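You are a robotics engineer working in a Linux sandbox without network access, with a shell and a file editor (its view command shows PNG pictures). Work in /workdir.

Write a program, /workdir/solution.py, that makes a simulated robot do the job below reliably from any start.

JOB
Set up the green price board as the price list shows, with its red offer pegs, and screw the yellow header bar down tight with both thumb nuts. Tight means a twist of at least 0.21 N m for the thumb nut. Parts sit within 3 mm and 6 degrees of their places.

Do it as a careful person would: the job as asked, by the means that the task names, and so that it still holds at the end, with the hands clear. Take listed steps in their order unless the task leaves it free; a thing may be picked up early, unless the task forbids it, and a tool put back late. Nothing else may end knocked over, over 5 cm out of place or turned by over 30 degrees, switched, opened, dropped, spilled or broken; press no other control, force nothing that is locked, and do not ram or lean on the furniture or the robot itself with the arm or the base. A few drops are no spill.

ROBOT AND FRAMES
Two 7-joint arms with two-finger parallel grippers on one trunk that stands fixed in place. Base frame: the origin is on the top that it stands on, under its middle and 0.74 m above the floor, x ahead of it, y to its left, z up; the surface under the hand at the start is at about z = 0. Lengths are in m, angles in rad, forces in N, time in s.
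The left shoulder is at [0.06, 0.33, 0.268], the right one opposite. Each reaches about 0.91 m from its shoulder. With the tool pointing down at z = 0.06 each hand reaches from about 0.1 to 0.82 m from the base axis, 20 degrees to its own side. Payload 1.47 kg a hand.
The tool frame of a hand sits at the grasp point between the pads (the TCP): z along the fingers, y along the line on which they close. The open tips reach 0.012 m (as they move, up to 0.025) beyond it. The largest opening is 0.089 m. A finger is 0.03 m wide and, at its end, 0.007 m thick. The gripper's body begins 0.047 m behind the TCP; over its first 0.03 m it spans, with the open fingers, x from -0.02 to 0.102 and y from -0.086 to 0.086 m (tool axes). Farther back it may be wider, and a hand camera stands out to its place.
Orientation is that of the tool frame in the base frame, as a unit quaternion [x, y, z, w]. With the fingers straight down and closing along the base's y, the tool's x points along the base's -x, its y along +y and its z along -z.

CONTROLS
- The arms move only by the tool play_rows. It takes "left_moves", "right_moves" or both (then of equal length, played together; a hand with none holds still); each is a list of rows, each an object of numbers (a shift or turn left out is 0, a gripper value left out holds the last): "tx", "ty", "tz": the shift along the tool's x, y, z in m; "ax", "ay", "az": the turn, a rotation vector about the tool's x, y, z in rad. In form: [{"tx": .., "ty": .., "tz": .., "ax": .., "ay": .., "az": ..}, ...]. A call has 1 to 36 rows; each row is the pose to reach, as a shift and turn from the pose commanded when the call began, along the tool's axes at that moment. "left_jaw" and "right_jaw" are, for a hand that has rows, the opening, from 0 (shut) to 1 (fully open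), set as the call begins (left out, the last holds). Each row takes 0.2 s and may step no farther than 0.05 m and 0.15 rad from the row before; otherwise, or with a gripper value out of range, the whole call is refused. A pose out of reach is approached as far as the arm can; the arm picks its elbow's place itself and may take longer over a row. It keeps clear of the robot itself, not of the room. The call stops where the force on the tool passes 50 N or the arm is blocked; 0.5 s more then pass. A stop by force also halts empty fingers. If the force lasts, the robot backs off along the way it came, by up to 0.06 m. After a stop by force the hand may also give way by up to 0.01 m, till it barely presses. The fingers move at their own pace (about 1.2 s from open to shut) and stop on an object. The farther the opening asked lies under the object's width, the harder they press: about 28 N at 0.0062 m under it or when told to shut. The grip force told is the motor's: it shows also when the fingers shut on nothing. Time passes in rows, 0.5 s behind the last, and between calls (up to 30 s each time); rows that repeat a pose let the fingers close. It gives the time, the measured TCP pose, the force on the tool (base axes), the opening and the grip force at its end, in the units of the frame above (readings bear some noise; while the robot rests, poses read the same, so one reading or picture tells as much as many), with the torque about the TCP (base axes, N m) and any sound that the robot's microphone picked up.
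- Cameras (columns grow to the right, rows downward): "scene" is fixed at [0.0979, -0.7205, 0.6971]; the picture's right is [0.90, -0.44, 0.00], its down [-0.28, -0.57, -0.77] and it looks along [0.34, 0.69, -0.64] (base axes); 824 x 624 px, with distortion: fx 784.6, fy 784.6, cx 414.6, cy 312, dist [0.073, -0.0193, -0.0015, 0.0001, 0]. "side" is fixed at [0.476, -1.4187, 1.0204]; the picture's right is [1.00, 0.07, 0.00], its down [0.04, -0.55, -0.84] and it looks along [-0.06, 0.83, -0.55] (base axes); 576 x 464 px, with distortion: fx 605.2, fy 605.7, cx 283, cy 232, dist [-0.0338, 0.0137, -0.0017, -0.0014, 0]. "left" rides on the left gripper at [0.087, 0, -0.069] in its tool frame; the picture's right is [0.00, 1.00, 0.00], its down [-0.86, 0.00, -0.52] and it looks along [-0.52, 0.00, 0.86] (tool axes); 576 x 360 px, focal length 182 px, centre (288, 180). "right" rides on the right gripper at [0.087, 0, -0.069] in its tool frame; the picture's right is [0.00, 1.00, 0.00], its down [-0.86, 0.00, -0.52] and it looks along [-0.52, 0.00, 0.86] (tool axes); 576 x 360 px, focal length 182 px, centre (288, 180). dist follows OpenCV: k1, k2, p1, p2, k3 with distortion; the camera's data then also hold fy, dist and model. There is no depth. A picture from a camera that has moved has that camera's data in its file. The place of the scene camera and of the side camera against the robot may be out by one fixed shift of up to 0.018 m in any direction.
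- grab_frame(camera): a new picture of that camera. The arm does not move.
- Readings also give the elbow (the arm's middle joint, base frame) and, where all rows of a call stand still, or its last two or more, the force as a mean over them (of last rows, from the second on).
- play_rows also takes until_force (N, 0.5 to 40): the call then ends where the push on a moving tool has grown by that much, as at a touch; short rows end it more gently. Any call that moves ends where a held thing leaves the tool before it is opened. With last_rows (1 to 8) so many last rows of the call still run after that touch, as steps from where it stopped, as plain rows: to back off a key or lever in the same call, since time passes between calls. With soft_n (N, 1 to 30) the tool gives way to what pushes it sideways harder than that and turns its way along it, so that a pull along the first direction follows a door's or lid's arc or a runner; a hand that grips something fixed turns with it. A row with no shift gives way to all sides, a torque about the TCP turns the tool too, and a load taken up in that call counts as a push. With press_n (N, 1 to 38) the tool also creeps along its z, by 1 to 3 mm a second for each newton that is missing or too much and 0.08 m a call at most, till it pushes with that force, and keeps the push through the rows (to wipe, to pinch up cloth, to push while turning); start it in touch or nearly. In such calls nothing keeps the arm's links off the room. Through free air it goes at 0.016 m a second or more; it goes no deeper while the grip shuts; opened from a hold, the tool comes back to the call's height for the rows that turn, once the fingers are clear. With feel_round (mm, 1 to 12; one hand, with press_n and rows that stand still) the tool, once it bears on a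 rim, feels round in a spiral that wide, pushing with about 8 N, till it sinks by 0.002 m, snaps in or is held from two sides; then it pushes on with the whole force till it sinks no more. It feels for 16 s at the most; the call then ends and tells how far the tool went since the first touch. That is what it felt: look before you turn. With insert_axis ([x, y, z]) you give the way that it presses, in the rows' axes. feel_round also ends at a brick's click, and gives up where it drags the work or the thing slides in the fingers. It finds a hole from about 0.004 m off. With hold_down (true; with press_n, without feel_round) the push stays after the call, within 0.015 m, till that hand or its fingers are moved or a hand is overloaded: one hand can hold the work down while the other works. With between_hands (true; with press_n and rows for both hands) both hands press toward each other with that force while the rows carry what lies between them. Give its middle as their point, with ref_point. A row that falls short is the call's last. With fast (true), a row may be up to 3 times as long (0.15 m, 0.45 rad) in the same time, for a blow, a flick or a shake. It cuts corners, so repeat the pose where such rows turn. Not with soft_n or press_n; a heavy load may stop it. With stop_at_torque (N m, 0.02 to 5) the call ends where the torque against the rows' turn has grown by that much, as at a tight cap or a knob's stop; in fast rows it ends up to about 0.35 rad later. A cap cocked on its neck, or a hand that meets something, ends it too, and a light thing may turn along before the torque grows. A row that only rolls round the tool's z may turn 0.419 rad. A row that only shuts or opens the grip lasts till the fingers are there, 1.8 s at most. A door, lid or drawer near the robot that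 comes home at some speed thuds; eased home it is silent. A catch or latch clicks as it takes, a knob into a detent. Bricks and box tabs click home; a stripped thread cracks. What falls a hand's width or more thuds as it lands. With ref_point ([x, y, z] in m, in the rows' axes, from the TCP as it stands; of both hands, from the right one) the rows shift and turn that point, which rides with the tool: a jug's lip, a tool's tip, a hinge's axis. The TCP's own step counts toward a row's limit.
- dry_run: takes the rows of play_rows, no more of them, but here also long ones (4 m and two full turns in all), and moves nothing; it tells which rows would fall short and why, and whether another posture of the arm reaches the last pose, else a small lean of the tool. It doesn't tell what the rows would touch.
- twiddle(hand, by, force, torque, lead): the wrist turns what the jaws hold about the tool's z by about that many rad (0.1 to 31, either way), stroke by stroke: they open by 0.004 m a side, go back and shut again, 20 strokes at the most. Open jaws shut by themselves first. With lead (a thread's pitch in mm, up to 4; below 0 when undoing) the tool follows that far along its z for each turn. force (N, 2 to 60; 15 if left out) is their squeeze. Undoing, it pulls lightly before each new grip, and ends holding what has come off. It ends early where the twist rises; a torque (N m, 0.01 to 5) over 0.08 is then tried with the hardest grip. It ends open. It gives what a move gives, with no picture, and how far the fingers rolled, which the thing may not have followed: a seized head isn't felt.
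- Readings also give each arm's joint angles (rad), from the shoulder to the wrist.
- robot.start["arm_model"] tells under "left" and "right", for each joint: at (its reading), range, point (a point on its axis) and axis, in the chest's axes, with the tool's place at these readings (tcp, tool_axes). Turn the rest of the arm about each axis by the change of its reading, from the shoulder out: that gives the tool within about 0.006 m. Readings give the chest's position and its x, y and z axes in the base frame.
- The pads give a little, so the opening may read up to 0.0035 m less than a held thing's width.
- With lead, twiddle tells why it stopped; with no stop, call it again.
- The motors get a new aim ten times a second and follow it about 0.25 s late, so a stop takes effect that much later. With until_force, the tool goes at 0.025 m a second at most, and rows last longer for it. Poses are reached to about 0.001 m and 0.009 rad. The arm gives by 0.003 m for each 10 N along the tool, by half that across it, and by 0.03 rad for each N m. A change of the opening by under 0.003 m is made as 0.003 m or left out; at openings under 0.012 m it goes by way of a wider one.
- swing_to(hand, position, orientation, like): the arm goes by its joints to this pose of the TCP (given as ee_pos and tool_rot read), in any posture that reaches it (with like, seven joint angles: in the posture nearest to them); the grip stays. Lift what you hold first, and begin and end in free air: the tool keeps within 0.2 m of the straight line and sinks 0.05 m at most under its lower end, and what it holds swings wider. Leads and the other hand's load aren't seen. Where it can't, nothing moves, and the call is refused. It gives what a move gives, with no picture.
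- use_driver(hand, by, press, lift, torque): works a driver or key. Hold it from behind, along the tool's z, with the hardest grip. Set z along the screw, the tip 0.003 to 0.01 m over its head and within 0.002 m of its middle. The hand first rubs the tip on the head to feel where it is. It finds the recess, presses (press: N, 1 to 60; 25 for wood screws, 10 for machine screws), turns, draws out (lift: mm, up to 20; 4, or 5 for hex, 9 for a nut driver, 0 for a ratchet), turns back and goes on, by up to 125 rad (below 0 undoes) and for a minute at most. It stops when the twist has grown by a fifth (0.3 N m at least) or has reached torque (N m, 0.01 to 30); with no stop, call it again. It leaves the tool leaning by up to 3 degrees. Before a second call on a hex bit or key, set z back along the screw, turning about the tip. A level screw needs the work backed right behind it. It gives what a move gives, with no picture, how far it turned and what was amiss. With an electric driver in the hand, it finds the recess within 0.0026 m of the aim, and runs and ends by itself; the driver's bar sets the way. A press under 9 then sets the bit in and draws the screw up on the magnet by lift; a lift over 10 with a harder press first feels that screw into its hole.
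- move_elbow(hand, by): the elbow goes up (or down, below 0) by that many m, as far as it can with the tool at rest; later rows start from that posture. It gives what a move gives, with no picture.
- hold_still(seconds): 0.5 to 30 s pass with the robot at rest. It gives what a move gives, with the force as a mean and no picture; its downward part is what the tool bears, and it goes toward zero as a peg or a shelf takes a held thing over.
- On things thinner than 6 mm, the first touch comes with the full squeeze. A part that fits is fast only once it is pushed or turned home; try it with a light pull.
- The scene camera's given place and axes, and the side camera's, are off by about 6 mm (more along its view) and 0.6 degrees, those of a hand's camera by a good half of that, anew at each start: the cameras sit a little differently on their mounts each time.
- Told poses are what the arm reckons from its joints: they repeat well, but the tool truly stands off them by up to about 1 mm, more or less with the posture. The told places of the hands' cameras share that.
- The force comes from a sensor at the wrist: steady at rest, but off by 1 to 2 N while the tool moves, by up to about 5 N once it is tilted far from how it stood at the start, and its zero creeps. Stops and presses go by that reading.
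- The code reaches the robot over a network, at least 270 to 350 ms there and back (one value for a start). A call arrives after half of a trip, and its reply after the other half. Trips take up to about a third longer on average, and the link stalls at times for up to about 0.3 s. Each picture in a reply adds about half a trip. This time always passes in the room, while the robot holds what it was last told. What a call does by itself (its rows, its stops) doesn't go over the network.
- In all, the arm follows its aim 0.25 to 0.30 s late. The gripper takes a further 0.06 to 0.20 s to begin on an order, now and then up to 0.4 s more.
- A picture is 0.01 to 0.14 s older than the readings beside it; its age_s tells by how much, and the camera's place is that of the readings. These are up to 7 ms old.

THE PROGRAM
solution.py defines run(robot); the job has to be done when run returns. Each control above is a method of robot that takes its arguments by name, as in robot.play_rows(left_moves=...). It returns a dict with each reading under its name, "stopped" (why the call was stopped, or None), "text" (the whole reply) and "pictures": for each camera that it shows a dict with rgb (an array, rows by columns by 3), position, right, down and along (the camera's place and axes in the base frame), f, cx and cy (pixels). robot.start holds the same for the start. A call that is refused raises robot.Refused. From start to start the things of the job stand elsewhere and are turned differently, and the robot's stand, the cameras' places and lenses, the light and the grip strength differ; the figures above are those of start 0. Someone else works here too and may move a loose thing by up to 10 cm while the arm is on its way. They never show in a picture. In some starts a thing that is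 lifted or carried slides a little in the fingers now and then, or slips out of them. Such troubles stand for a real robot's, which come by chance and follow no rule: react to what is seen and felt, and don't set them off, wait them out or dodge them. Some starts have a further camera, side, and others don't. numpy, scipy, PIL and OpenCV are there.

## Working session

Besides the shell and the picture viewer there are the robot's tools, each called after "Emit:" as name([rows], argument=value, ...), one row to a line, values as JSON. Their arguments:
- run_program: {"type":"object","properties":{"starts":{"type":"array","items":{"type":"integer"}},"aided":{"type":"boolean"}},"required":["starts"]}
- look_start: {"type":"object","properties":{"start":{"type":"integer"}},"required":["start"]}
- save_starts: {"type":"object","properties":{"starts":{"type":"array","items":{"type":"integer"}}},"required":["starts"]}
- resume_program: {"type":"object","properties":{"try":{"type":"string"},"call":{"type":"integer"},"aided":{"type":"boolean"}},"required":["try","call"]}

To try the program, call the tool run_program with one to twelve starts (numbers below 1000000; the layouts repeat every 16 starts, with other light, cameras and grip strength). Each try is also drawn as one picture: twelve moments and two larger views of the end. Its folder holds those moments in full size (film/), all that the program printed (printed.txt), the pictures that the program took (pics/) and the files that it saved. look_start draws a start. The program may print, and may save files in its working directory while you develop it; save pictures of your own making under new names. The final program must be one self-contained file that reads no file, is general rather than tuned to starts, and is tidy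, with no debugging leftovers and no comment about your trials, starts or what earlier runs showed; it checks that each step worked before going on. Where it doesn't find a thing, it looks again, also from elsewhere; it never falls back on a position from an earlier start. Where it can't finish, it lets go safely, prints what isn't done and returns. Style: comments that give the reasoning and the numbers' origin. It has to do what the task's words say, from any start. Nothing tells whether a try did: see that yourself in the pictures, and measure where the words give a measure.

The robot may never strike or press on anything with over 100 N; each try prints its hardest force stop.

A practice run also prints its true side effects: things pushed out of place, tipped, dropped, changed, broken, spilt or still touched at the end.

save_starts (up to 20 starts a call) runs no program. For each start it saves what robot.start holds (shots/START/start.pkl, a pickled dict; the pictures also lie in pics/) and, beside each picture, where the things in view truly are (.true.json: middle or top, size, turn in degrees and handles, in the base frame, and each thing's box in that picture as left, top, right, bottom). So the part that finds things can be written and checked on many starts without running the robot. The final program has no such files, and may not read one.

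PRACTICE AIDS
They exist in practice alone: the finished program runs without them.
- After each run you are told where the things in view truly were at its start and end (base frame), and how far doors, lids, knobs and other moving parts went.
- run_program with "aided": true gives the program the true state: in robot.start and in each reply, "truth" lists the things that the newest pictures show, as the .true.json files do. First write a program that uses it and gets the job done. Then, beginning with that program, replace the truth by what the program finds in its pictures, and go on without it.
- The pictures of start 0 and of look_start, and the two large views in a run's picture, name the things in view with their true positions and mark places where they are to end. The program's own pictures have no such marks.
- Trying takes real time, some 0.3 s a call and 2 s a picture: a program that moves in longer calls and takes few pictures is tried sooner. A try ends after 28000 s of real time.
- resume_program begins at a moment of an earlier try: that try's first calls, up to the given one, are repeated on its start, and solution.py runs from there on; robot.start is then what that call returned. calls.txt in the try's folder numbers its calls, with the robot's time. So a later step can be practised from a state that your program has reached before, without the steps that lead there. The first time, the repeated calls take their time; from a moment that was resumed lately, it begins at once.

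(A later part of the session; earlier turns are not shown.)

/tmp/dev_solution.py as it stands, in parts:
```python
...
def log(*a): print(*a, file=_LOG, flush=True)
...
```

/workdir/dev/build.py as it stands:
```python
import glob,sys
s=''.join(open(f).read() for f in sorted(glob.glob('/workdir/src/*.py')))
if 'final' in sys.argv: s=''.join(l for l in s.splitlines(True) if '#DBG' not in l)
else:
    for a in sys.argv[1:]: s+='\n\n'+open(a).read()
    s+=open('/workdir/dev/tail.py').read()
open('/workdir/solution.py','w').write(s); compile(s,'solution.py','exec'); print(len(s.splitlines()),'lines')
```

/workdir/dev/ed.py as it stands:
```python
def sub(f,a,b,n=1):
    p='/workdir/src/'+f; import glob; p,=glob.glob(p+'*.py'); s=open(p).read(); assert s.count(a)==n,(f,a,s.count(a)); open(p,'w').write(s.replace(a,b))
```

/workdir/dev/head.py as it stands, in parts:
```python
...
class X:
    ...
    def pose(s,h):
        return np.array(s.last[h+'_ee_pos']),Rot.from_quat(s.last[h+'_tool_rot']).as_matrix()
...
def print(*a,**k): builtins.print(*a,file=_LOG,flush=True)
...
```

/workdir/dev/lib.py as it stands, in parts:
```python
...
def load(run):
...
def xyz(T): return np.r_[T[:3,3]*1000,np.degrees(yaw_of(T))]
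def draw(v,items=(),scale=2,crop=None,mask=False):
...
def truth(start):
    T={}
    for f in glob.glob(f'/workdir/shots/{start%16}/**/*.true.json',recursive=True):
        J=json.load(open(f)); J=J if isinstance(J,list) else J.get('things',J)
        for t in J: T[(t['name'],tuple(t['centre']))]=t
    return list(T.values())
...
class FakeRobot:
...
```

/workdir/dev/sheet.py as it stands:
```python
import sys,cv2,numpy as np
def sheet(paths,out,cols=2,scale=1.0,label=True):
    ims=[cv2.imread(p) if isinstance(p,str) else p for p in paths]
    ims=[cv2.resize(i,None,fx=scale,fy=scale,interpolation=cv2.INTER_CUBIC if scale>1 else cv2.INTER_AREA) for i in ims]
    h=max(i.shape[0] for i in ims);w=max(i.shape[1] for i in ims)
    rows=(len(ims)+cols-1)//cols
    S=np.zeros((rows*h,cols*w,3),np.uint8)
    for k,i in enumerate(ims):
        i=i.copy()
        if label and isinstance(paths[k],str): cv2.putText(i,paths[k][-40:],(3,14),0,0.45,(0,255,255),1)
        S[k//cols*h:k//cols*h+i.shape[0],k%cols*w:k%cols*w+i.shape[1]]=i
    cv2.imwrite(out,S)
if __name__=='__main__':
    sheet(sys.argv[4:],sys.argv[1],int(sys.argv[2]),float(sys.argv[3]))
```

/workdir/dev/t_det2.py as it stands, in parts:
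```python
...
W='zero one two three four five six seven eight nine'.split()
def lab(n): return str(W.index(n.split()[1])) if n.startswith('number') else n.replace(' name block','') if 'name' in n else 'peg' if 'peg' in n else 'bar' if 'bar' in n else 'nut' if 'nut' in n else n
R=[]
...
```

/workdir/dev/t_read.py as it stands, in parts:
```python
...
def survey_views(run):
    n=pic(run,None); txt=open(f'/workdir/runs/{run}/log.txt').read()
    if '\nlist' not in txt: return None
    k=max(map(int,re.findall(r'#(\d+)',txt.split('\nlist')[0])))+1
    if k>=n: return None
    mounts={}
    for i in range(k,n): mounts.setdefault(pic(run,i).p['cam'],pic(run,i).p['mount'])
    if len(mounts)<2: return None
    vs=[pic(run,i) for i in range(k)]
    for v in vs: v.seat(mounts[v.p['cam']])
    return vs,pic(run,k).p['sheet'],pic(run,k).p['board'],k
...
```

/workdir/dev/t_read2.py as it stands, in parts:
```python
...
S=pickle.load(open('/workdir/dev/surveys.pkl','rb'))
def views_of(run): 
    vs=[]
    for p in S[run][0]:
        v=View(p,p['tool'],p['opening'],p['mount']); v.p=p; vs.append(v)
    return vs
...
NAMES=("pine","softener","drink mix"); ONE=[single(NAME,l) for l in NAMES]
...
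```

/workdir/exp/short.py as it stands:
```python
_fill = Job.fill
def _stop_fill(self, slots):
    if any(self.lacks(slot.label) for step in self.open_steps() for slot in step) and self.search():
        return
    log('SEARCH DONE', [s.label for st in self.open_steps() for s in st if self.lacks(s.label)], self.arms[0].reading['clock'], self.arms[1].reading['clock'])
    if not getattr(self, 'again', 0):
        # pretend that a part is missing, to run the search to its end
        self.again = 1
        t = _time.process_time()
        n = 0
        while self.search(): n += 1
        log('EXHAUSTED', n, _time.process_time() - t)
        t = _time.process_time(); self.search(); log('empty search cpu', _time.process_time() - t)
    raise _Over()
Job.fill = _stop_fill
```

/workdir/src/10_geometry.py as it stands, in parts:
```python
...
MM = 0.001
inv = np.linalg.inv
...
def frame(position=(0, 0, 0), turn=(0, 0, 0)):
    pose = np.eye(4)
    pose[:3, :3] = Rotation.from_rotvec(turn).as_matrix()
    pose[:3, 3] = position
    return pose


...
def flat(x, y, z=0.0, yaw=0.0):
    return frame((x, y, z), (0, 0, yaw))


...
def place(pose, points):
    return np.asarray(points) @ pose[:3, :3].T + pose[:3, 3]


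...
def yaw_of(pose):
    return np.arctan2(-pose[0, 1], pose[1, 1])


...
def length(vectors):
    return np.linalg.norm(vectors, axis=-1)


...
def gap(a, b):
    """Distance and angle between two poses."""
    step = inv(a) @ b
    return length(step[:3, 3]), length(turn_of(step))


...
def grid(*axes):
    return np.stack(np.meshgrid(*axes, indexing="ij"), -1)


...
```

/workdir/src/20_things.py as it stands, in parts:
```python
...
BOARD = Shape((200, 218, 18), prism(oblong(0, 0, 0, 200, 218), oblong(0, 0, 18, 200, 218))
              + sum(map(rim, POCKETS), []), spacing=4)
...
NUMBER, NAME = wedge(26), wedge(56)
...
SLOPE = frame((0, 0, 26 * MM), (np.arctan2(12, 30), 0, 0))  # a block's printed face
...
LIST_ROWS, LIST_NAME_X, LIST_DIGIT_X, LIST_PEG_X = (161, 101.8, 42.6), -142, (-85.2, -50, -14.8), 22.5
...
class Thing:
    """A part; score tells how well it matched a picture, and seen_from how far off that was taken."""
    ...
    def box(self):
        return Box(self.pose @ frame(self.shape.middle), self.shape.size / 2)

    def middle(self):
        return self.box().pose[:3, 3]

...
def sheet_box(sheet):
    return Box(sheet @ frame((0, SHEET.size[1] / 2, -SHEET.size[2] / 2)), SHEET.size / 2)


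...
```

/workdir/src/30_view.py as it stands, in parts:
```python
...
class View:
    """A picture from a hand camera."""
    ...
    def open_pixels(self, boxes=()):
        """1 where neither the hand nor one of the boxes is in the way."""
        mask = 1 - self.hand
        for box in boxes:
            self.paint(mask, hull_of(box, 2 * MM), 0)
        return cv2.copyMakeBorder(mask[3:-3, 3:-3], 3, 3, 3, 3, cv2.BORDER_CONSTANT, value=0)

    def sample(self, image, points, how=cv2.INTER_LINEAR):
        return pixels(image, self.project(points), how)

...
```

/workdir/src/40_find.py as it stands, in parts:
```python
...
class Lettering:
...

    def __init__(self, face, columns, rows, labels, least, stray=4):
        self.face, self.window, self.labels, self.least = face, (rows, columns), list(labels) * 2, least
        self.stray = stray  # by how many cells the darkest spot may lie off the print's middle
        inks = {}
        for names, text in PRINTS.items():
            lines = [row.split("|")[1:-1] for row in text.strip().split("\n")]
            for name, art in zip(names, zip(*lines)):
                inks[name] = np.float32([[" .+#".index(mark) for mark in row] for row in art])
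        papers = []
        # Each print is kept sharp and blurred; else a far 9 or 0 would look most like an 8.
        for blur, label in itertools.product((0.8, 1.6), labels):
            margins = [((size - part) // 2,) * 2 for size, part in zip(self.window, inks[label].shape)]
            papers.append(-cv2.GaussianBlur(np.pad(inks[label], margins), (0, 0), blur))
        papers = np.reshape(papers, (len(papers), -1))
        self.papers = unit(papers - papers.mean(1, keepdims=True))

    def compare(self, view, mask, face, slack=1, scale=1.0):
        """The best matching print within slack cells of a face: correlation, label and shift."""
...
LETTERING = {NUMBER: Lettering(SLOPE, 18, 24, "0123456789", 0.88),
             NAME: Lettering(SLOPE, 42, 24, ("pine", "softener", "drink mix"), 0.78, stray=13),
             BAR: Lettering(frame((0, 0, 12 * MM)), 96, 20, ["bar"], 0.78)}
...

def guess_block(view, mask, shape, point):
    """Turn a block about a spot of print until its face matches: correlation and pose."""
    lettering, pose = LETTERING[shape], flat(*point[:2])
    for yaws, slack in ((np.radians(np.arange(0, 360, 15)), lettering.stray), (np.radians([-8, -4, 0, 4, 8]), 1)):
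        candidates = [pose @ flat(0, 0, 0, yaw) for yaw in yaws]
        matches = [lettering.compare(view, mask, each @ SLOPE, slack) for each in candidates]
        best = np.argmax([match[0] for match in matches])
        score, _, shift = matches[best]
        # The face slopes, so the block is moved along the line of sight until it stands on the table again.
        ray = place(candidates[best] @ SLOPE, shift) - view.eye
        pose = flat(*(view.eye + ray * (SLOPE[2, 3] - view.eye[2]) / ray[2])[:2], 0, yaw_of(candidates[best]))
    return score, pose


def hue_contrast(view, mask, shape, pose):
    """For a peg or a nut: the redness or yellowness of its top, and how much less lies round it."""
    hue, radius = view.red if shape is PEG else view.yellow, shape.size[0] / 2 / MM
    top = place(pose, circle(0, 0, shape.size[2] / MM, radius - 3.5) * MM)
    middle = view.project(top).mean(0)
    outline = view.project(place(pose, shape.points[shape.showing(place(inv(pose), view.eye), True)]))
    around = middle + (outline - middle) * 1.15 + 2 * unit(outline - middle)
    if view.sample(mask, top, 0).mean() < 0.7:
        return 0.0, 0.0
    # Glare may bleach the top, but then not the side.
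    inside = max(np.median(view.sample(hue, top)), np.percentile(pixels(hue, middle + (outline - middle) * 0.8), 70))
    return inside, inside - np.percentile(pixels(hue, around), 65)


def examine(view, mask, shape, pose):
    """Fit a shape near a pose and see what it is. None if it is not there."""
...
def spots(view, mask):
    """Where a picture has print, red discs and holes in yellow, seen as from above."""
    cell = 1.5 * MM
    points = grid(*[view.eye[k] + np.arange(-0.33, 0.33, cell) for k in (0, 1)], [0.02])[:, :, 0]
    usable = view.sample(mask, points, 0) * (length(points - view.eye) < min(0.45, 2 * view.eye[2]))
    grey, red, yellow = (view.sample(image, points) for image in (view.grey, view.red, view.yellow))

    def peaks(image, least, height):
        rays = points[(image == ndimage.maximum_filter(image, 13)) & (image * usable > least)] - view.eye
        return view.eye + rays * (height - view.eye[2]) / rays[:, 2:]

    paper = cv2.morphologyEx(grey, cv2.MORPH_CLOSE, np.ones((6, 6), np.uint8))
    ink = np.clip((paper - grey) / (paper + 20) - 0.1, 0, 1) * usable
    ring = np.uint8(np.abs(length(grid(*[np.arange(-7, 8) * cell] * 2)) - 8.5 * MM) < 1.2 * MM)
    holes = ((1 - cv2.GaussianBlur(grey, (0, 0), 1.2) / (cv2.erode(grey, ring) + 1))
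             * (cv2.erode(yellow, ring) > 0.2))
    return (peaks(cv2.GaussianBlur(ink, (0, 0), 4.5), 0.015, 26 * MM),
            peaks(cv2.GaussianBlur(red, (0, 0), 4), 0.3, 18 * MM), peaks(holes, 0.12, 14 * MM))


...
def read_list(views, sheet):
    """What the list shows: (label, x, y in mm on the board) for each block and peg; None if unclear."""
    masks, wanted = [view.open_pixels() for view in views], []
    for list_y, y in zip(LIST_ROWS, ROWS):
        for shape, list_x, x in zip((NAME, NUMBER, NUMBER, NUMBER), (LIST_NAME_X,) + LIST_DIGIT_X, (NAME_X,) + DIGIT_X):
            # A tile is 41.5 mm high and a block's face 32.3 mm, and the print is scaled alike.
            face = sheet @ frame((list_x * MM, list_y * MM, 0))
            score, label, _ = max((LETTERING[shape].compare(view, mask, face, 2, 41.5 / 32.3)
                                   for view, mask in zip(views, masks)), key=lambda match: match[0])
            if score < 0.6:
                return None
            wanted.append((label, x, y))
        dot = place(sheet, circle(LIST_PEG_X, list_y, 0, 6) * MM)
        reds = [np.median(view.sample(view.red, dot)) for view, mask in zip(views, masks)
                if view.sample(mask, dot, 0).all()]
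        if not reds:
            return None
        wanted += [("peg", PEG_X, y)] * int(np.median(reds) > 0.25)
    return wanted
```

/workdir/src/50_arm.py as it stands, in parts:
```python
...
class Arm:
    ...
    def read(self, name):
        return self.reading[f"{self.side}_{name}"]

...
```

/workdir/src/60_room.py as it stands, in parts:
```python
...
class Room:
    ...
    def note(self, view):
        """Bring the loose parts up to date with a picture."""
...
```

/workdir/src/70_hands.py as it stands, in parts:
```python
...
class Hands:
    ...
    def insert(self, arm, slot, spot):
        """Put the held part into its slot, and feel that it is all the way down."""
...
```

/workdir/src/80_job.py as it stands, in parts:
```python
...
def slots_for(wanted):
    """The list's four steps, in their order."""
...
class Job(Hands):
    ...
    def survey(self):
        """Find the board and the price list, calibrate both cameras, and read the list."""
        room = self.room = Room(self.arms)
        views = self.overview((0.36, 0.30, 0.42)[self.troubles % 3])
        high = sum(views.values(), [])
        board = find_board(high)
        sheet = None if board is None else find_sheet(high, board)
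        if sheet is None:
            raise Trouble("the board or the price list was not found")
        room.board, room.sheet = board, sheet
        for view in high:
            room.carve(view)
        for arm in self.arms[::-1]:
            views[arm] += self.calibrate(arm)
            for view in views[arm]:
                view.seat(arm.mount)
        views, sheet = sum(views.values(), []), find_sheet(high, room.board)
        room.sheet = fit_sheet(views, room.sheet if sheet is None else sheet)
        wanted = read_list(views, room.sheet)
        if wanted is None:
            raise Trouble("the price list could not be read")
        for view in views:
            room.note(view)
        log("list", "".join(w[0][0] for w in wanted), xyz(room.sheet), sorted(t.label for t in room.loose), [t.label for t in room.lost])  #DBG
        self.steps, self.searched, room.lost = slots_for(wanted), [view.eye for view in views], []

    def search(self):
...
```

```bash
cd /workdir; cat > dev/t_blk4.py <<'E'
import sys; sys.path.insert(0,'/workdir/dev')
from t_blk import *
cases=pickle.load(open('/workdir/dev/name_cases.pkl','rb'))
stray,step,top=int(sys.argv[1]),float(sys.argv[2]),int(sys.argv[3])
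def guess(view, mask, shape, point):
    L=LETTERING[shape]
    def turned(pose,yaws,slack):
        for yaw in yaws:
            each=pose@flat(0,0,0,yaw); score,_,shift=L.compare(view,mask,each@SLOPE,slack)
            ray=place(each@SLOPE,shift)-view.eye
            yield score,flat(*(view.eye+ray*(SLOPE[2,3]-view.eye[2])/ray[2])[:2],0,yaw_of(each))
    rough=sorted(turned(flat(*point[:2]),np.radians(np.arange(0,360,step)),stray),key=lambda m:-m[0])[:top]
    return max((m for _,p in rough for m in turned(p,np.radians([-8,-4,0,4,8]),int(sys.argv[4]))),key=lambda m:m[0])
ok={l:[] for l in NAMES}; per={}; t=0; n=0; wrong=0; last=None
for run,i,l,T,near,_ in cases[::2]:
    if last!=(run,i): p=S[run][0][i]; v=View(p,p['tool'],p['opening'],p['mount']); mask=v.open_pixels([sheet_box(S[run][1])]); last=(run,i)
    t0=time.time(); g=[guess(v,mask,NAME,p) for p in near]; t+=time.time()-t0; n+=len(near)
    th=[x for x in (examine(v,mask,NAME,p) for s,p in g if s>LETTERING[NAME].least-0.12) if x]
    good=any(x.label==l and gap(x.pose,T)[0]<.004 and gap(x.pose,T)[1]<.1 for x in th); wrong+=bool(th) and not good
    ok[l].append(good); per.setdefault((run,l),[]).append(good)
print(sys.argv[1:],{l:'%.2f'%np.mean(o) for l,o in ok.items()},'never:',[k for k,o in per.items() if not any(o)],'wrong',wrong,'ms/spot %.0f'%(1000*t/n))
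E
export OMP_NUM_THREADS=1 OPENBLAS_NUM_THREADS=1; (python dev/t_blk4.py 16 15 4 2 > /tmp/a.txt & python dev/t_blk4.py 16 9 1 2 > /tmp/b.txt; wait); cat /tmp/a.txt /tmp/b.txt;  (python dev/t_blk4.py 19 10 3 2 > /tmp/a.txt & python dev/t_blk4.py 19 15 6 2 > /tmp/b.txt; wait); cat /tmp/a.txt /tmp/b.txt
```

```text
['16', '15', '4', '2'] {'pine': '0.95', 'softener': '0.91', 'drink mix': '0.88'} never: [('031_start66', 'drink mix'), ('040_start66', 'drink mix')] wrong 0 ms/spot 124
['16', '9', '1', '2'] {'pine': '0.96', 'softener': '0.91', 'drink mix': '0.91'} never: [('031_start66', 'drink mix'), ('040_start66', 'drink mix')] wrong 0 ms/spot 168
['19', '10', '3', '2'] {'pine': '0.98', 'softener': '0.95', 'drink mix': '0.95'} never: [('040_start66', 'drink mix')] wrong 0 ms/spot 191
['19', '15', '6', '2'] {'pine': '0.97', 'softener': '0.92', 'drink mix': '0.93'} never: [('040_start66', 'drink mix')] wrong 0 ms/spot 147
```

```bash
cd /workdir; cat > dev/t_seed.py <<'E'
import sys; sys.path.insert(0,'/workdir/dev')
from t_blk import *
cases=pickle.load(open('/workdir/dev/name_cases.pkl','rb'))
def seeds(view,mask,variants):
    cell = 1.5 * MM
    points = grid(*[view.eye[k] + np.arange(-0.33, 0.33, cell) for k in (0, 1)], [0.02])[:, :, 0]
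    usable = view.sample(mask, points, 0) * (length(points - view.eye) < min(0.45, 2 * view.eye[2]))
    grey = view.sample(view.grey, points)
    def peaks(image, least, height):
        rays = points[(image == ndimage.maximum_filter(image, 13)) & (image * usable > least)] - view.eye
        return view.eye + rays * (height - view.eye[2]) / rays[:, 2:]
    paper = cv2.morphologyEx(grey, cv2.MORPH_CLOSE, np.ones((6, 6), np.uint8))
    for off,rel,size,wall,least in variants:
        ink = np.clip((paper - grey) / (paper + 20) - off, 0, 1) * usable
        ink = ink*np.where(paper>rel*cv2.dilate(paper,np.ones((size,size),np.uint8)),1,wall)
        yield peaks(cv2.GaussianBlur(ink, (0, 0), 4.5), least, 26 * MM)
V=[(.1,0,3,1,.015),(.1,.85,9,0,.015),(.1,.85,9,.2,.008),(.05,.85,9,0,.015),(.05,.85,9,0,.008),(.03,.85,11,0,.01),(.05,.9,11,0,.006),(.05,.85,13,0.1,.008)]
res={v:{} for v in V}; cnt={v:[] for v in V}; last=None; DG=dict(zero='0',one='1',two='2',three='3',four='4',five='5',seven='7',nine='9')
for run,i,l,T,near,_ in cases:
    if last!=(run,i):
        p=S[run][0][i]; v=View(p,p['tool'],p['opening'],p['mount']); mask=v.open_pixels([sheet_box(S[run][1])]); last=(run,i)
        P=list(seeds(v,mask*v.open_pixels([Thing('b',BOARD,S[run][2]).box()]),V))
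        for var,p in zip(V,P): cnt[var].append(len(p))
        for t in truth(int(run.split('start')[1])):
            if t['name'].startswith('number'):
                D=flat(*t['centre'][:2],0,np.radians(t['yaw']))
                if length(v.eye-D[:3,3])<min(.42,1.9*v.eye[2]) and LETTERING[NUMBER].compare(v,mask,D@SLOPE,3)[0]>.88:
                    for var,p in zip(V,P): res[var].setdefault('digit',[]).append(np.abs(place(inv(D),p)[:,:2]).max(1).min()*1000 if len(p) else 99)
    for var,p in zip(V,P): res[var].setdefault(l,[]).append(np.abs(place(inv(T),p)[:,:2]).max(1).min()*1000 if len(p) else 99)
for var in V: print(var,'n %.1f'%np.mean(cnt[var]),{l:'%.2f/%.2f'%((np.mean(np.array(r)<5),np.mean(np.array(r)<7)) if l=='digit' else (np.mean(np.array(r)<10),np.mean(np.array(r)<15))) for l,r in res[var].items()})
E
time python dev/t_seed.py
```

```text
(0.1, 0, 3, 1, 0.015) n 19.0 {'pine': '0.82/0.95', 'softener': '0.43/0.78', 'drink mix': '0.77/0.85', 'digit': '0.91/0.97'}
(0.1, 0.85, 9, 0, 0.015) n 11.5 {'pine': '0.93/0.99', 'softener': '0.53/0.90', 'drink mix': '0.92/0.98', 'digit': '0.90/0.96'}
(0.1, 0.85, 9, 0.2, 0.008) n 16.0 {'pine': '0.93/0.99', 'softener': '0.52/0.89', 'drink mix': '0.92/0.98', 'digit': '0.90/0.97'}
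(0.05, 0.85, 9, 0, 0.015) n 13.4 {'pine': '0.94/0.99', 'softener': '0.65/0.96', 'drink mix': '0.94/0.99', 'digit': '0.89/0.96'}
(0.05, 0.85, 9, 0, 0.008) n 16.9 {'pine': '0.94/0.99', 'softener': '0.65/0.96', 'drink mix': '0.94/0.99', 'digit': '0.90/0.97'}
(0.03, 0.85, 11, 0, 0.01) n 16.4 {'pine': '0.94/0.99', 'softener': '0.71/0.96', 'drink mix': '0.95/0.99', 'digit': '0.89/0.96'}
(0.05, 0.9, 11, 0, 0.006) n 13.7 {'pine': '0.88/0.98', 'softener': '0.69/0.95', 'drink mix': '0.92/0.99', 'digit': '0.84/0.94'}
(0.05, 0.85, 13, 0.1, 0.008) n 15.5 {'pine': '0.94/0.99', 'softener': '0.63/0.94', 'drink mix': '0.94/0.99', 'digit': '0.90/0.97'}
real	1m8.947s
user	1m3.922s
sys	0m5.959s
```

```bash
cd /workdir; python - <<'E'
import sys; sys.path.insert(0,'/workdir/dev')
from ed import sub
s=open('/workdir/src/40_find.py').read()
a=s.index('def guess_block'); b=s.index('def hue_contrast')
s=s[:a]+'''def guess_block(view, mask, shape, point):
    """Turn a block about a spot of print until its face matches: correlation and pose."""
    lettering = LETTERING[shape]

    def matches(pose, yaws, slack):
        for turned in (pose @ flat(0, 0, 0, yaw) for yaw in np.radians(yaws)):
            score, _, shift = lettering.compare(view, mask, turned @ SLOPE, slack)
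            # The face slopes, so the match is followed along the line of sight to the face's true height.
            ray = place(turned @ SLOPE, shift) - view.eye
            yield score, flat(*(view.eye + ray * (SLOPE[2, 3] - view.eye[2]) / ray[2])[:2], 0, yaw_of(turned))

    rough = sorted(matches(flat(*point[:2]), np.arange(0, 360, 10), lettering.stray), key=lambda match: -match[0])
    return max((match for _, pose in rough[:3] for match in matches(pose, (-4, 0, 4), 2)), key=lambda match: match[0])


'''+s[b:]
open('/workdir/src/40_find.py','w').write(s)
sub('40','''    ink = np.clip((paper - grey) / (paper + 20) - 0.1, 0, 1) * usable
''','''    # A block's shaded wall is a dark line too, but unlike print it has something lighter beside it.
    lightest = paper > 0.85 * cv2.dilate(paper, np.ones((9, 9), np.uint8))
    ink = np.clip((paper - grey) / (paper + 20) - 0.05, 0, 1) * lightest * usable
''')
sub('35','0.78, stray=13)','0.78, stray=16)')
sub('35','least, stray=4):','least, stray=5):')
sub('40','''            # A tile is 41.5 mm high and a block's face 32.3 mm, and the print is scaled alike.
            face = sheet @ frame((list_x * MM, list_y * MM, 0))
            score, label, _ = max((LETTERING[shape].compare(view, mask, face, 2, 41.5 / 32.3)
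''','''            # A tile is 1.28 times as high as a block's face, but a name's tile only 1.14 times as wide.
            face = sheet @ frame((list_x * MM, list_y * MM, 0))
            score, label, _ = max((LETTERING[shape].compare(view, mask, face, 2, 1.2 if shape is NAME else 1.28)
''')
sub('40','''            if score < 0.6:
                return None
''','''            # There is only one block of each name.
            if score < 0.6 or shape is NAME and any(label == other for other, _, _ in wanted):
                return None
''')
E
cat > dev/t_full.py <<'E'
import sys; sys.path.insert(0,'/workdir/dev')
from t_read2 import *
DG=dict(zero='0',one='1',two='2',three='3',four='4',five='5',seven='7',nine='9')
def lab(t):
    n=t['name']
    return DG[n.split()[1]] if n.startswith('number') else 'peg' if 'peg' in n else 'bar' if 'bar' in n else n.replace(' name block','')
for run in list(S)[::-1][int(sys.argv[1])::int(sys.argv[2])]:
    t0=time.time(); vs=views_of(run); st=int(run.split('start')[1]); J=Job(FakeRobot(st)); R=J.room; R.sheet,R.board=S[run][1:]
    w=read_list(vs,R.sheet)
    for v in vs: R.note(v)
    T=[t for t in truth(st) if 'board' not in t['name']]
    miss=[lab(t) for t in T if not any(x.label==lab(t) and length(x.pose[:2,3]-t['centre'][:2])<.008 for x in R.loose)]
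    extra=sorted(x.label for x in R.loose if not any(x.label==lab(t) and length(x.pose[:2,3]-t['centre'][:2])<.008 for t in T))
    old=open(f'/workdir/runs/{run}/log.txt').read().split('\nlist')[1].split('\n')[0]
    print(run,w and ''.join(x[0][0] for x in w),'n',len(R.loose),'was',old.count("'")//2,'miss',miss,'extra',extra,'lost',[x.label for x in R.lost],'%.0fs'%(time.time()-t0),flush=True)
E
export OMP_NUM_THREADS=1 OPENBLAS_NUM_THREADS=1; grep -h "^list\|search\|hunt" runs/031_start77/log.txt | cut -c1-200 | head; (timeout 560 python dev/t_full.py 0 2 > /tmp/a.txt 2>&1 & timeout 560 python dev/t_full.py 1 2 > /tmp/b.txt 2>&1; wait); cat /tmp/a.txt /tmp/b.txt
```

```text
list p120ps175d349p [527.7, 162.6, 0.9, -89.6] ['0', '1', '1', '2', '3', '4', '5', '6', '7', '8', '9', 'bar', 'drink mix', 'nut', 'peg', 'peg', 'pine', 'softener'] []
#16search left [160.   0. 200.] ['0', '1', '1', '2', '3', '4', '5', '6', '7', '8', '9', 'bar', 'drink mix', 'nut', 'peg', 'peg', 'pine', 'softener']
#17search left [240. 480. 200.] ['0', '1', '1', '2', '3', '4', '5', '6', '7', '8', '9', 'bar', 'drink mix', 'nut', 'peg', 'peg', 'pine', 'softener']
#18search left [480. 480. 200.] ['0', '1', '1', '2', '3', '4', '5', '6', '7', '8', '9', 'bar', 'drink mix', 'nut', 'peg', 'peg', 'pine', 'softener']
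#19search right [ 560. -160.  200.] ['0', '1', '1', '2', '3', '4', '5', '6', '7', '8', '9', 'bar', 'drink mix', 'nut', 'nut', 'peg', 'peg', 'pine', 'softener']
040_start77 p120ps175s349p n 18 was 17 miss [] extra ['6', '8', 'nut'] lost [] 40s
040_start71 p120ps175d349p n 19 was 19 miss ['9'] extra ['6', '8', '8', 'nut', 'nut'] lost [] 29s
038_start79 p120ps175d349p n 19 was 20 miss [] extra ['6', '8', 'nut', 'nut'] lost [] 33s
038_start76 p120ps175d349p n 18 was 18 miss ['bar'] extra ['6', '8', 'nut', 'nut'] lost [] 36s
038_start71 p120ps175d349p n 19 was 18 miss [] extra ['6', '8', 'nut', 'nut'] lost [] 25s
038_start69 p120ps175d349p n 19 was 19 miss [] extra ['6', '8', 'nut', 'nut'] lost [] 26s
  confirm 4 0.60 72 [415.95 330.97   0.   -87.17]
038_start65 p120ps175d349p n 19 was 19 miss ['3'] extra ['6', '8', 'nut', 'nut', 'peg'] lost ['4'] 33s
031_start77 p120ps175d349p n 18 was 18 miss [] extra ['6', '8', 'nut'] lost [] 36s
031_start73 p120ps175d349p n 19 was 19 miss [] extra ['6', '8', 'nut', 'nut'] lost [] 49s
  confirm softener 0.61 82 [ 425.87 -130.14   -0.    -95.29]
031_start67 p120ps175d349p n 19 was 19 miss [] extra ['6', '8', 'nut', 'nut'] lost [] 42s
029_start63 p120ps175d349p n 20 was 20 miss [] extra ['6', '8', 'nut', 'nut', 'peg'] lost [] 28s
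  confirm 4 0.60 84 [408.64 324.67   0.   -80.21]
029_start61 p120ps175d349p n 18 was 17 miss [] extra ['6', '8', 'nut'] lost ['4'] 36s
029_start59 p120ps175d349p n 19 was 19 miss [] extra ['6', '8', 'nut', 'nut'] lost [] 33s
029_start57 p120ps175d349p n 19 was 18 miss [] extra ['6', '8', 'nut', 'nut'] lost [] 35s
027_start55 p120ps175d349p n 19 was 19 miss [] extra ['6', '8', 'nut', 'nut'] lost [] 21s
027_start53 p120ps175d349p n 19 was 19 miss [] extra ['6', '8', 'nut', 'nut'] lost [] 28s
040_start74 p120ps175d349p n 19 was 19 miss [] extra ['6', '8', 'nut', 'nut'] lost [] 39s
040_start66 p120ps175d349p n 18 was 17 miss ['bar'] extra ['6', '8', 'nut', 'nut'] lost [] 31s
038_start78 p120ps175d349p n 19 was 19 miss [] extra ['6', '8', 'nut', 'nut'] lost [] 29s
038_start74 p120ps175d349p n 19 was 19 miss [] extra ['6', '8', 'nut', 'nut'] lost [] 38s
038_start70 p120ps175d349p n 19 was 19 miss [] extra ['6', '8', 'nut', 'nut'] lost [] 33s
038_start68 p120ps175d349p n 19 was 19 miss [] extra ['6', '8', 'nut', 'nut'] lost [] 33s
038_start64 p120ps175d349p n 19 was 19 miss ['peg'] extra ['6', '8', 'nut', 'nut', 'peg'] lost [] 29s
031_start75 p120ps175d349p n 19 was 19 miss [] extra ['6', '8', 'nut', 'nut'] lost [] 35s
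031_start72 p120ps175d349p n 19 was 19 miss [] extra ['6', '8', 'nut', 'nut'] lost [] 46s
031_start66 p120ps175d349p n 19 was 17 miss ['bar'] extra ['6', '8', 'nut', 'nut', 'peg'] lost [] 27s
029_start62 p120ps175d349p n 19 was 19 miss [] extra ['6', '8', 'nut', 'nut'] lost [] 28s
029_start60 p120ps175d349p n 18 was 18 miss ['bar'] extra ['6', '8', 'nut', 'nut'] lost [] 36s
029_start58 p120ps175d349p n 19 was 19 miss [] extra ['6', '8', 'nut', 'nut'] lost [] 28s
029_start56 p120ps175d349p n 19 was 19 miss [] extra ['6', '8', 'nut', 'nut'] lost [] 31s
027_start54 p120ps175d349p n 19 was 19 miss [] extra ['6', '8', 'nut', 'nut'] lost [] 25s
027_start52 p120ps175d349p n 19 was 19 miss [] extra ['6', '8', 'nut', 'nut'] lost [] 32s
027_start50 p120ps175d349p n 18 was 17 miss ['peg', 'bar'] extra ['6', '8', 'nut', 'nut', 'peg'] lost [] 29s
Traceback (most recent call last):
  File "<stdin>", line 27, in <module>
  File "/workdir/dev/ed.py", line 2, in sub
    p='/workdir/src/'+f; import glob; p,=glob.glob(p+'*.py'); s=open(p).read(); assert s.count(a)==n,(f,a,s.count(a)); open(p,'w').write(s.replace(a,b))
                                                                                       ^^^^^^^^^^^^^
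AssertionError: ('35', '0.78, stray=13)', 0)
```

```bash
cd /workdir; python - <<'E'
import sys; sys.path.insert(0,'/workdir/dev')
from ed import sub
sub('40','0.78, stray=13)','0.78, stray=16)')
sub('40','least, stray=4):','least, stray=5):')
sub('40','''            # A tile is 41.5 mm high and a block's face 32.3 mm, and the print is scaled alike.
            face = sheet @ frame((list_x * MM, list_y * MM, 0))
            score, label, _ = max((LETTERING[shape].compare(view, mask, face, 2, 41.5 / 32.3)
''','''            # A tile is 1.28 times as high as a block's face, but a name's tile only 1.14 times as wide.
            face = sheet @ frame((list_x * MM, list_y * MM, 0))
            score, label, _ = max((LETTERING[shape].compare(view, mask, face, 2, 1.2 if shape is NAME else 1.28)
''')
sub('40','''            if score < 0.6:
                return None
''','''            # There is only one block of each name.
            if score < 0.6 or shape is NAME and any(label == other for other, _, _ in wanted):
                return None
''')
E
cat > dev/t_odd.py <<'E'
import sys; sys.path.insert(0,'/workdir/dev')
from t_read2 import *
import lib
DG=dict(zero='0',one='1',two='2',three='3',four='4',five='5',seven='7',nine='9')
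def lab(t):
    n=t['name']
    return DG[n.split()[1]] if n.startswith('number') else 'peg' if 'peg' in n else 'bar' if 'bar' in n else n.replace(' name block','')
ims=[]
for run in sys.argv[2:]:
    vs=views_of(run); st=int(run.split('start')[1]); J=Job(FakeRobot(st)); R=J.room; R.sheet,R.board=S[run][1:]
    T=[t for t in truth(st) if 'board' not in t['name']]; told=[]
    for i,v in enumerate(vs):
        R.note(v)
        for x in R.loose:
            near=[t for t in T if length(x.pose[:2,3]-t['centre'][:2])<.008]
            bad=(near and lab(near[0])!=x.label) or (not near and x.label not in ('6','8','nut'))
            if bad and x not in told:
                told.append(x); print(run,i,x.label,'true',near and lab(near[0]),xyz(x.pose),'%.2f d%.2f'%(x.score,x.seen_from))
                im=draw(v,[],4,(x.middle(),100)).copy(); cv2.putText(im,f'{st}/{i} {x.label}',(2,14),0,.5,(255,255,0),1); ims.append(im)
    print(run,'left',[(x.label,xyz(x.pose)[:2]) for x in told if x in R.loose],'missing',[lab(t) for t in T if not any(x.label==lab(t) and length(x.pose[:2,3]-t['centre'][:2])<.008 for x in R.loose)])
contact(ims,f'/workdir/view/{sys.argv[1]}.png',7)
E
export OMP_NUM_THREADS=1 OPENBLAS_NUM_THREADS=1; (python dev/t_odd.py a 040_start71 038_start65 029_start63 > /tmp/a.txt 2>&1 & python dev/t_odd.py b 038_start64 031_start66 027_start50 > /tmp/b.txt 2>&1; wait); cat /tmp/a.txt /tmp/b.txt
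python - <<'E'
import sys; sys.path.insert(0,'/workdir/dev')
from t_read2 import *
print({''.join(x[0][0] for x in read_list(views_of(r),S[r][1]) or []) for r in S})
E
```

```text
040_start71 9 8 true 9 [175.33 121.46   0.   -54.04] 1.78 d0.33
040_start71 left [('8', array([175.33, 121.46]))] missing ['9']
038_start65 3 peg true [] [ 461.09 -221.98   -0.      0.  ] 1.09 d0.42
  confirm 4 0.60 72 [415.95 330.97   0.   -87.17]
038_start65 left [('peg', array([ 461.09, -221.98]))] missing ['3']
029_start63 11 peg true [] [ 350.36 -217.49   -0.      0.  ] 1.24 d0.41
029_start63 left [('peg', array([ 350.36, -217.49]))] missing []
038_start64 13 peg true [] [ 677.01 -250.97   -0.     -0.  ] 1.38 d0.43
038_start64 left [('peg', array([ 677.01, -250.97]))] missing ['peg']
031_start66 12 peg true [] [ 301.41 -245.05   -0.      0.  ] 1.21 d0.30
031_start66 left [('peg', array([ 301.41, -245.05]))] missing ['bar']
027_start50 13 peg true [] [249.42 -12.59  -0.    -0.  ] 1.48 d0.32
027_start50 left [('peg', array([249.42, -12.59]))] missing ['peg', 'bar']
{'', 'p120ps175d349p'}
```

View /workdir/view/a.png

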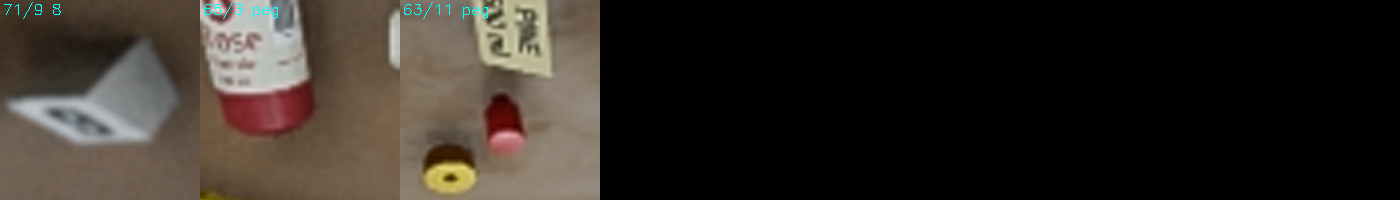

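View /workdir/view/b.png

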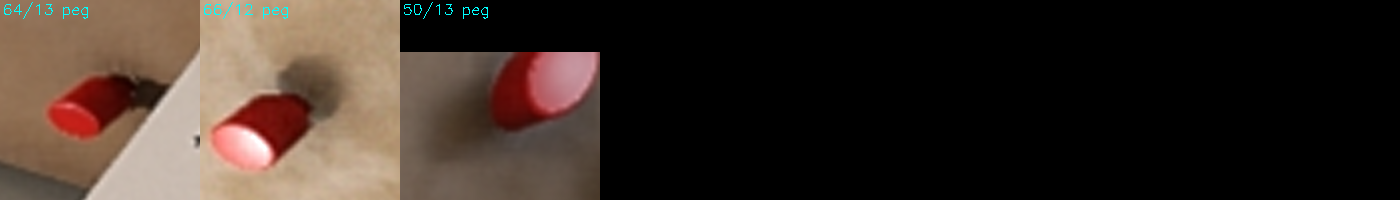

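```bash
cd /workdir; python - <<'E'
import sys; sys.path.insert(0,'/workdir/dev')
from t_read2 import *
for run in S:
    vs=views_of(run); sheet=S[run][1]; ms=[v.open_pixels() for v in vs]; txt=run; M=[]
    for k,y in enumerate(LIST_ROWS):
        face=sheet@frame((LIST_NAME_X*MM,y*MM,0))
        sc=np.array([[L.compare(v,m,face,2,1.2)[0] for L in ONE] for v,m in zip(vs,ms)])
        txt+='  '+' '.join('%.2f'%x for x in sc.max(0))+' |'
    d=[max(LETTERING[NUMBER].compare(v,m,sheet@frame((x*MM,y*MM,0)),2,1.28)[0] for v,m in zip(vs,ms)) for y in LIST_ROWS for x in LIST_DIGIT_X]
    print(txt,'digits min %.2f'%min(d),read_list(vs,sheet) is not None)
E
```

```text
026_start20  0.84 0.21 0.21 |  0.26 0.92 0.73 |  0.31 0.75 0.92 | digits min 0.96 True
026_start22  0.78 0.18 0.17 |  0.31 0.92 0.72 |  0.32 0.71 0.91 | digits min 0.94 True
026_start25  0.74 0.21 0.19 |  0.26 0.95 0.74 |  0.32 0.75 0.97 | digits min 0.92 True
026_start26  0.77 0.20 0.20 |  0.28 0.95 0.76 |  0.34 0.77 0.94 | digits min 0.95 True
027_start48  0.79 0.19 0.17 |  0.29 0.92 0.73 |  0.32 0.74 0.93 | digits min 0.95 True
027_start50  0.82 0.20 0.19 |  0.27 0.95 0.77 |  0.38 0.75 0.91 | digits min 0.97 True
027_start51  0.82 0.23 0.22 |  0.39 0.94 0.75 |  0.34 0.78 0.94 | digits min 0.94 True
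027_start52  0.73 0.20 0.19 |  0.29 0.92 0.76 |  0.34 0.76 0.91 | digits min 0.93 True
027_start53  0.75 0.20 0.20 |  0.32 0.90 0.72 |  0.32 0.76 0.92 | digits min 0.94 True
027_start54  0.78 0.22 0.19 |  0.31 0.94 0.73 |  0.36 0.74 0.94 | digits min 0.95 True
027_start55  0.72 0.18 0.21 |  0.27 0.93 0.73 |  0.32 0.75 0.93 | digits min 0.96 True
029_start56  0.60 0.13 0.15 |  0.36 0.84 0.64 |  0.34 0.73 0.93 | digits min 0.97 False
029_start57  0.69 0.19 0.18 |  0.28 0.93 0.75 |  0.32 0.76 0.96 | digits min 0.95 True
029_start58  0.73 0.19 0.19 |  0.29 0.93 0.72 |  0.35 0.74 0.93 | digits min 0.94 True
029_start59  0.77 0.23 0.21 |  0.26 0.95 0.77 |  0.34 0.78 0.95 | digits min 0.94 True
029_start60  0.82 0.24 0.17 |  0.27 0.95 0.77 |  0.34 0.76 0.95 | digits min 0.93 True
029_start61  0.79 0.21 0.20 |  0.28 0.94 0.78 |  0.32 0.79 0.96 | digits min 0.95 True
029_start62  0.76 0.20 0.19 |  0.28 0.91 0.74 |  0.30 0.79 0.92 | digits min 0.94 True
029_start63  0.78 0.19 0.20 |  0.35 0.90 0.72 |  0.34 0.75 0.93 | digits min 0.95 True
031_start66  0.72 0.31 0.29 |  0.29 0.90 0.80 |  0.36 0.74 0.90 | digits min 0.96 True
031_start67  0.74 0.18 0.18 |  0.36 0.94 0.71 |  0.34 0.73 0.93 | digits min 0.93 True
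031_start72  0.78 0.22 0.21 |  0.41 0.90 0.82 |  0.36 0.75 0.93 | digits min 0.93 True
031_start73  0.75 0.20 0.19 |  0.33 0.94 0.74 |  0.32 0.78 0.95 | digits min 0.95 True
031_start75  0.63 0.20 0.17 |  0.28 0.88 0.70 |  0.32 0.80 0.95 | digits min 0.94 True
031_start77  0.73 0.18 0.19 |  0.26 0.95 0.71 |  0.32 0.78 0.95 | digits min 0.96 True
038_start64  0.87 0.24 0.20 |  0.28 0.94 0.76 |  0.33 0.81 0.96 | digits min 0.95 True
038_start65  0.81 0.20 0.19 |  0.27 0.95 0.76 |  0.36 0.76 0.94 | digits min 0.97 True
038_start68  0.85 0.24 0.21 |  0.29 0.94 0.78 |  0.35 0.80 0.95 | digits min 0.97 True
038_start69  0.77 0.20 0.19 |  0.35 0.95 0.76 |  0.36 0.77 0.94 | digits min 0.95 True
038_start70  0.84 0.20 0.18 |  0.29 0.93 0.77 |  0.33 0.76 0.94 | digits min 0.95 True
038_start71  0.80 0.19 0.19 |  0.26 0.96 0.78 |  0.37 0.80 0.95 | digits min 0.95 True
038_start74  0.76 0.20 0.20 |  0.28 0.95 0.75 |  0.37 0.76 0.94 | digits min 0.94 True
038_start76  0.73 0.17 0.17 |  0.27 0.92 0.75 |  0.31 0.74 0.93 | digits min 0.95 True
038_start78  0.75 0.19 0.17 |  0.26 0.92 0.76 |  0.31 0.78 0.95 | digits min 0.95 True
038_start79  0.82 0.20 0.19 |  0.33 0.95 0.72 |  0.31 0.74 0.93 | digits min 0.94 True
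040_start66  0.73 0.27 0.26 |  0.27 0.93 0.77 |  0.37 0.79 0.92 | digits min 0.95 True
040_start71  0.82 0.20 0.19 |  0.27 0.95 0.77 |  0.35 0.78 0.95 | digits min 0.95 True
040_start74  0.77 0.17 0.19 |  0.27 0.94 0.74 |  0.36 0.78 0.93 | digits min 0.96 True
040_start77  0.74 0.19 0.18 |  0.27 0.92 0.71 |  0.32 0.79 0.94 | digits min 0.96 True
```

```bash
cd /workdir; python - <<'E'
import sys; sys.path.insert(0,'/workdir/dev')
from ed import sub
sub('40','''            # A tile is 1.28 times as high as a block's face, but a name's tile only 1.14 times as wide.
            face = sheet @ frame((list_x * MM, list_y * MM, 0))
            score, label, _ = max((LETTERING[shape].compare(view, mask, face, 2, 1.2 if shape is NAME else 1.28)
                                   for view, mask in zip(views, masks)), key=lambda match: match[0])
''','''            # A tile is 1.28 times as high as a block's face; long names are shrunk to fit its width.
            face = sheet @ frame((list_x * MM, list_y * MM, 0))
            score, label, _ = max((LETTERING[shape].compare(view, mask, face, 2, scale) for scale in (1.17, 1.23, 1.28)
                                   for view, mask in zip(views, masks)), key=lambda match: match[0])
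''')
sub('80','''        self.steps, self.searched, room.lost = slots_for(wanted), [view.eye for view in views], []
''','''        self.steps, room.lost = slots_for(wanted), []
        self.searched = [view.eye for view in views if view not in high]
''')
from t_read2 import *
R=[]
for run in S:
    vs=views_of(run); sheet=S[run][1]; ms=[v.open_pixels() for v in vs]; row=[]
    for k,y in enumerate(LIST_ROWS):
        face=sheet@frame((LIST_NAME_X*MM,y*MM,0))
        sc=np.array([[L.compare(v,m,face,2,s)[0] for L in ONE] for v,m in zip(vs,ms) for s in (1.17,1.23,1.28)]).max(0)
        row+=[sc[k],sc[k]-np.delete(sc,k).max()]
    R.append(row); assert ''.join(x[0][0] for x in read_list(vs,sheet))=='p120ps175d349p'
print(np.min(R,0),np.mean(R,0))
E
python dev/build.py exp/short.py; awk 'length>120' src/*.py | grep -v DBG
```

```text
[0.71 0.46 0.83 0.08 0.91 0.12] [0.81 0.59 0.93 0.17 0.94 0.17]
2316 lines
```

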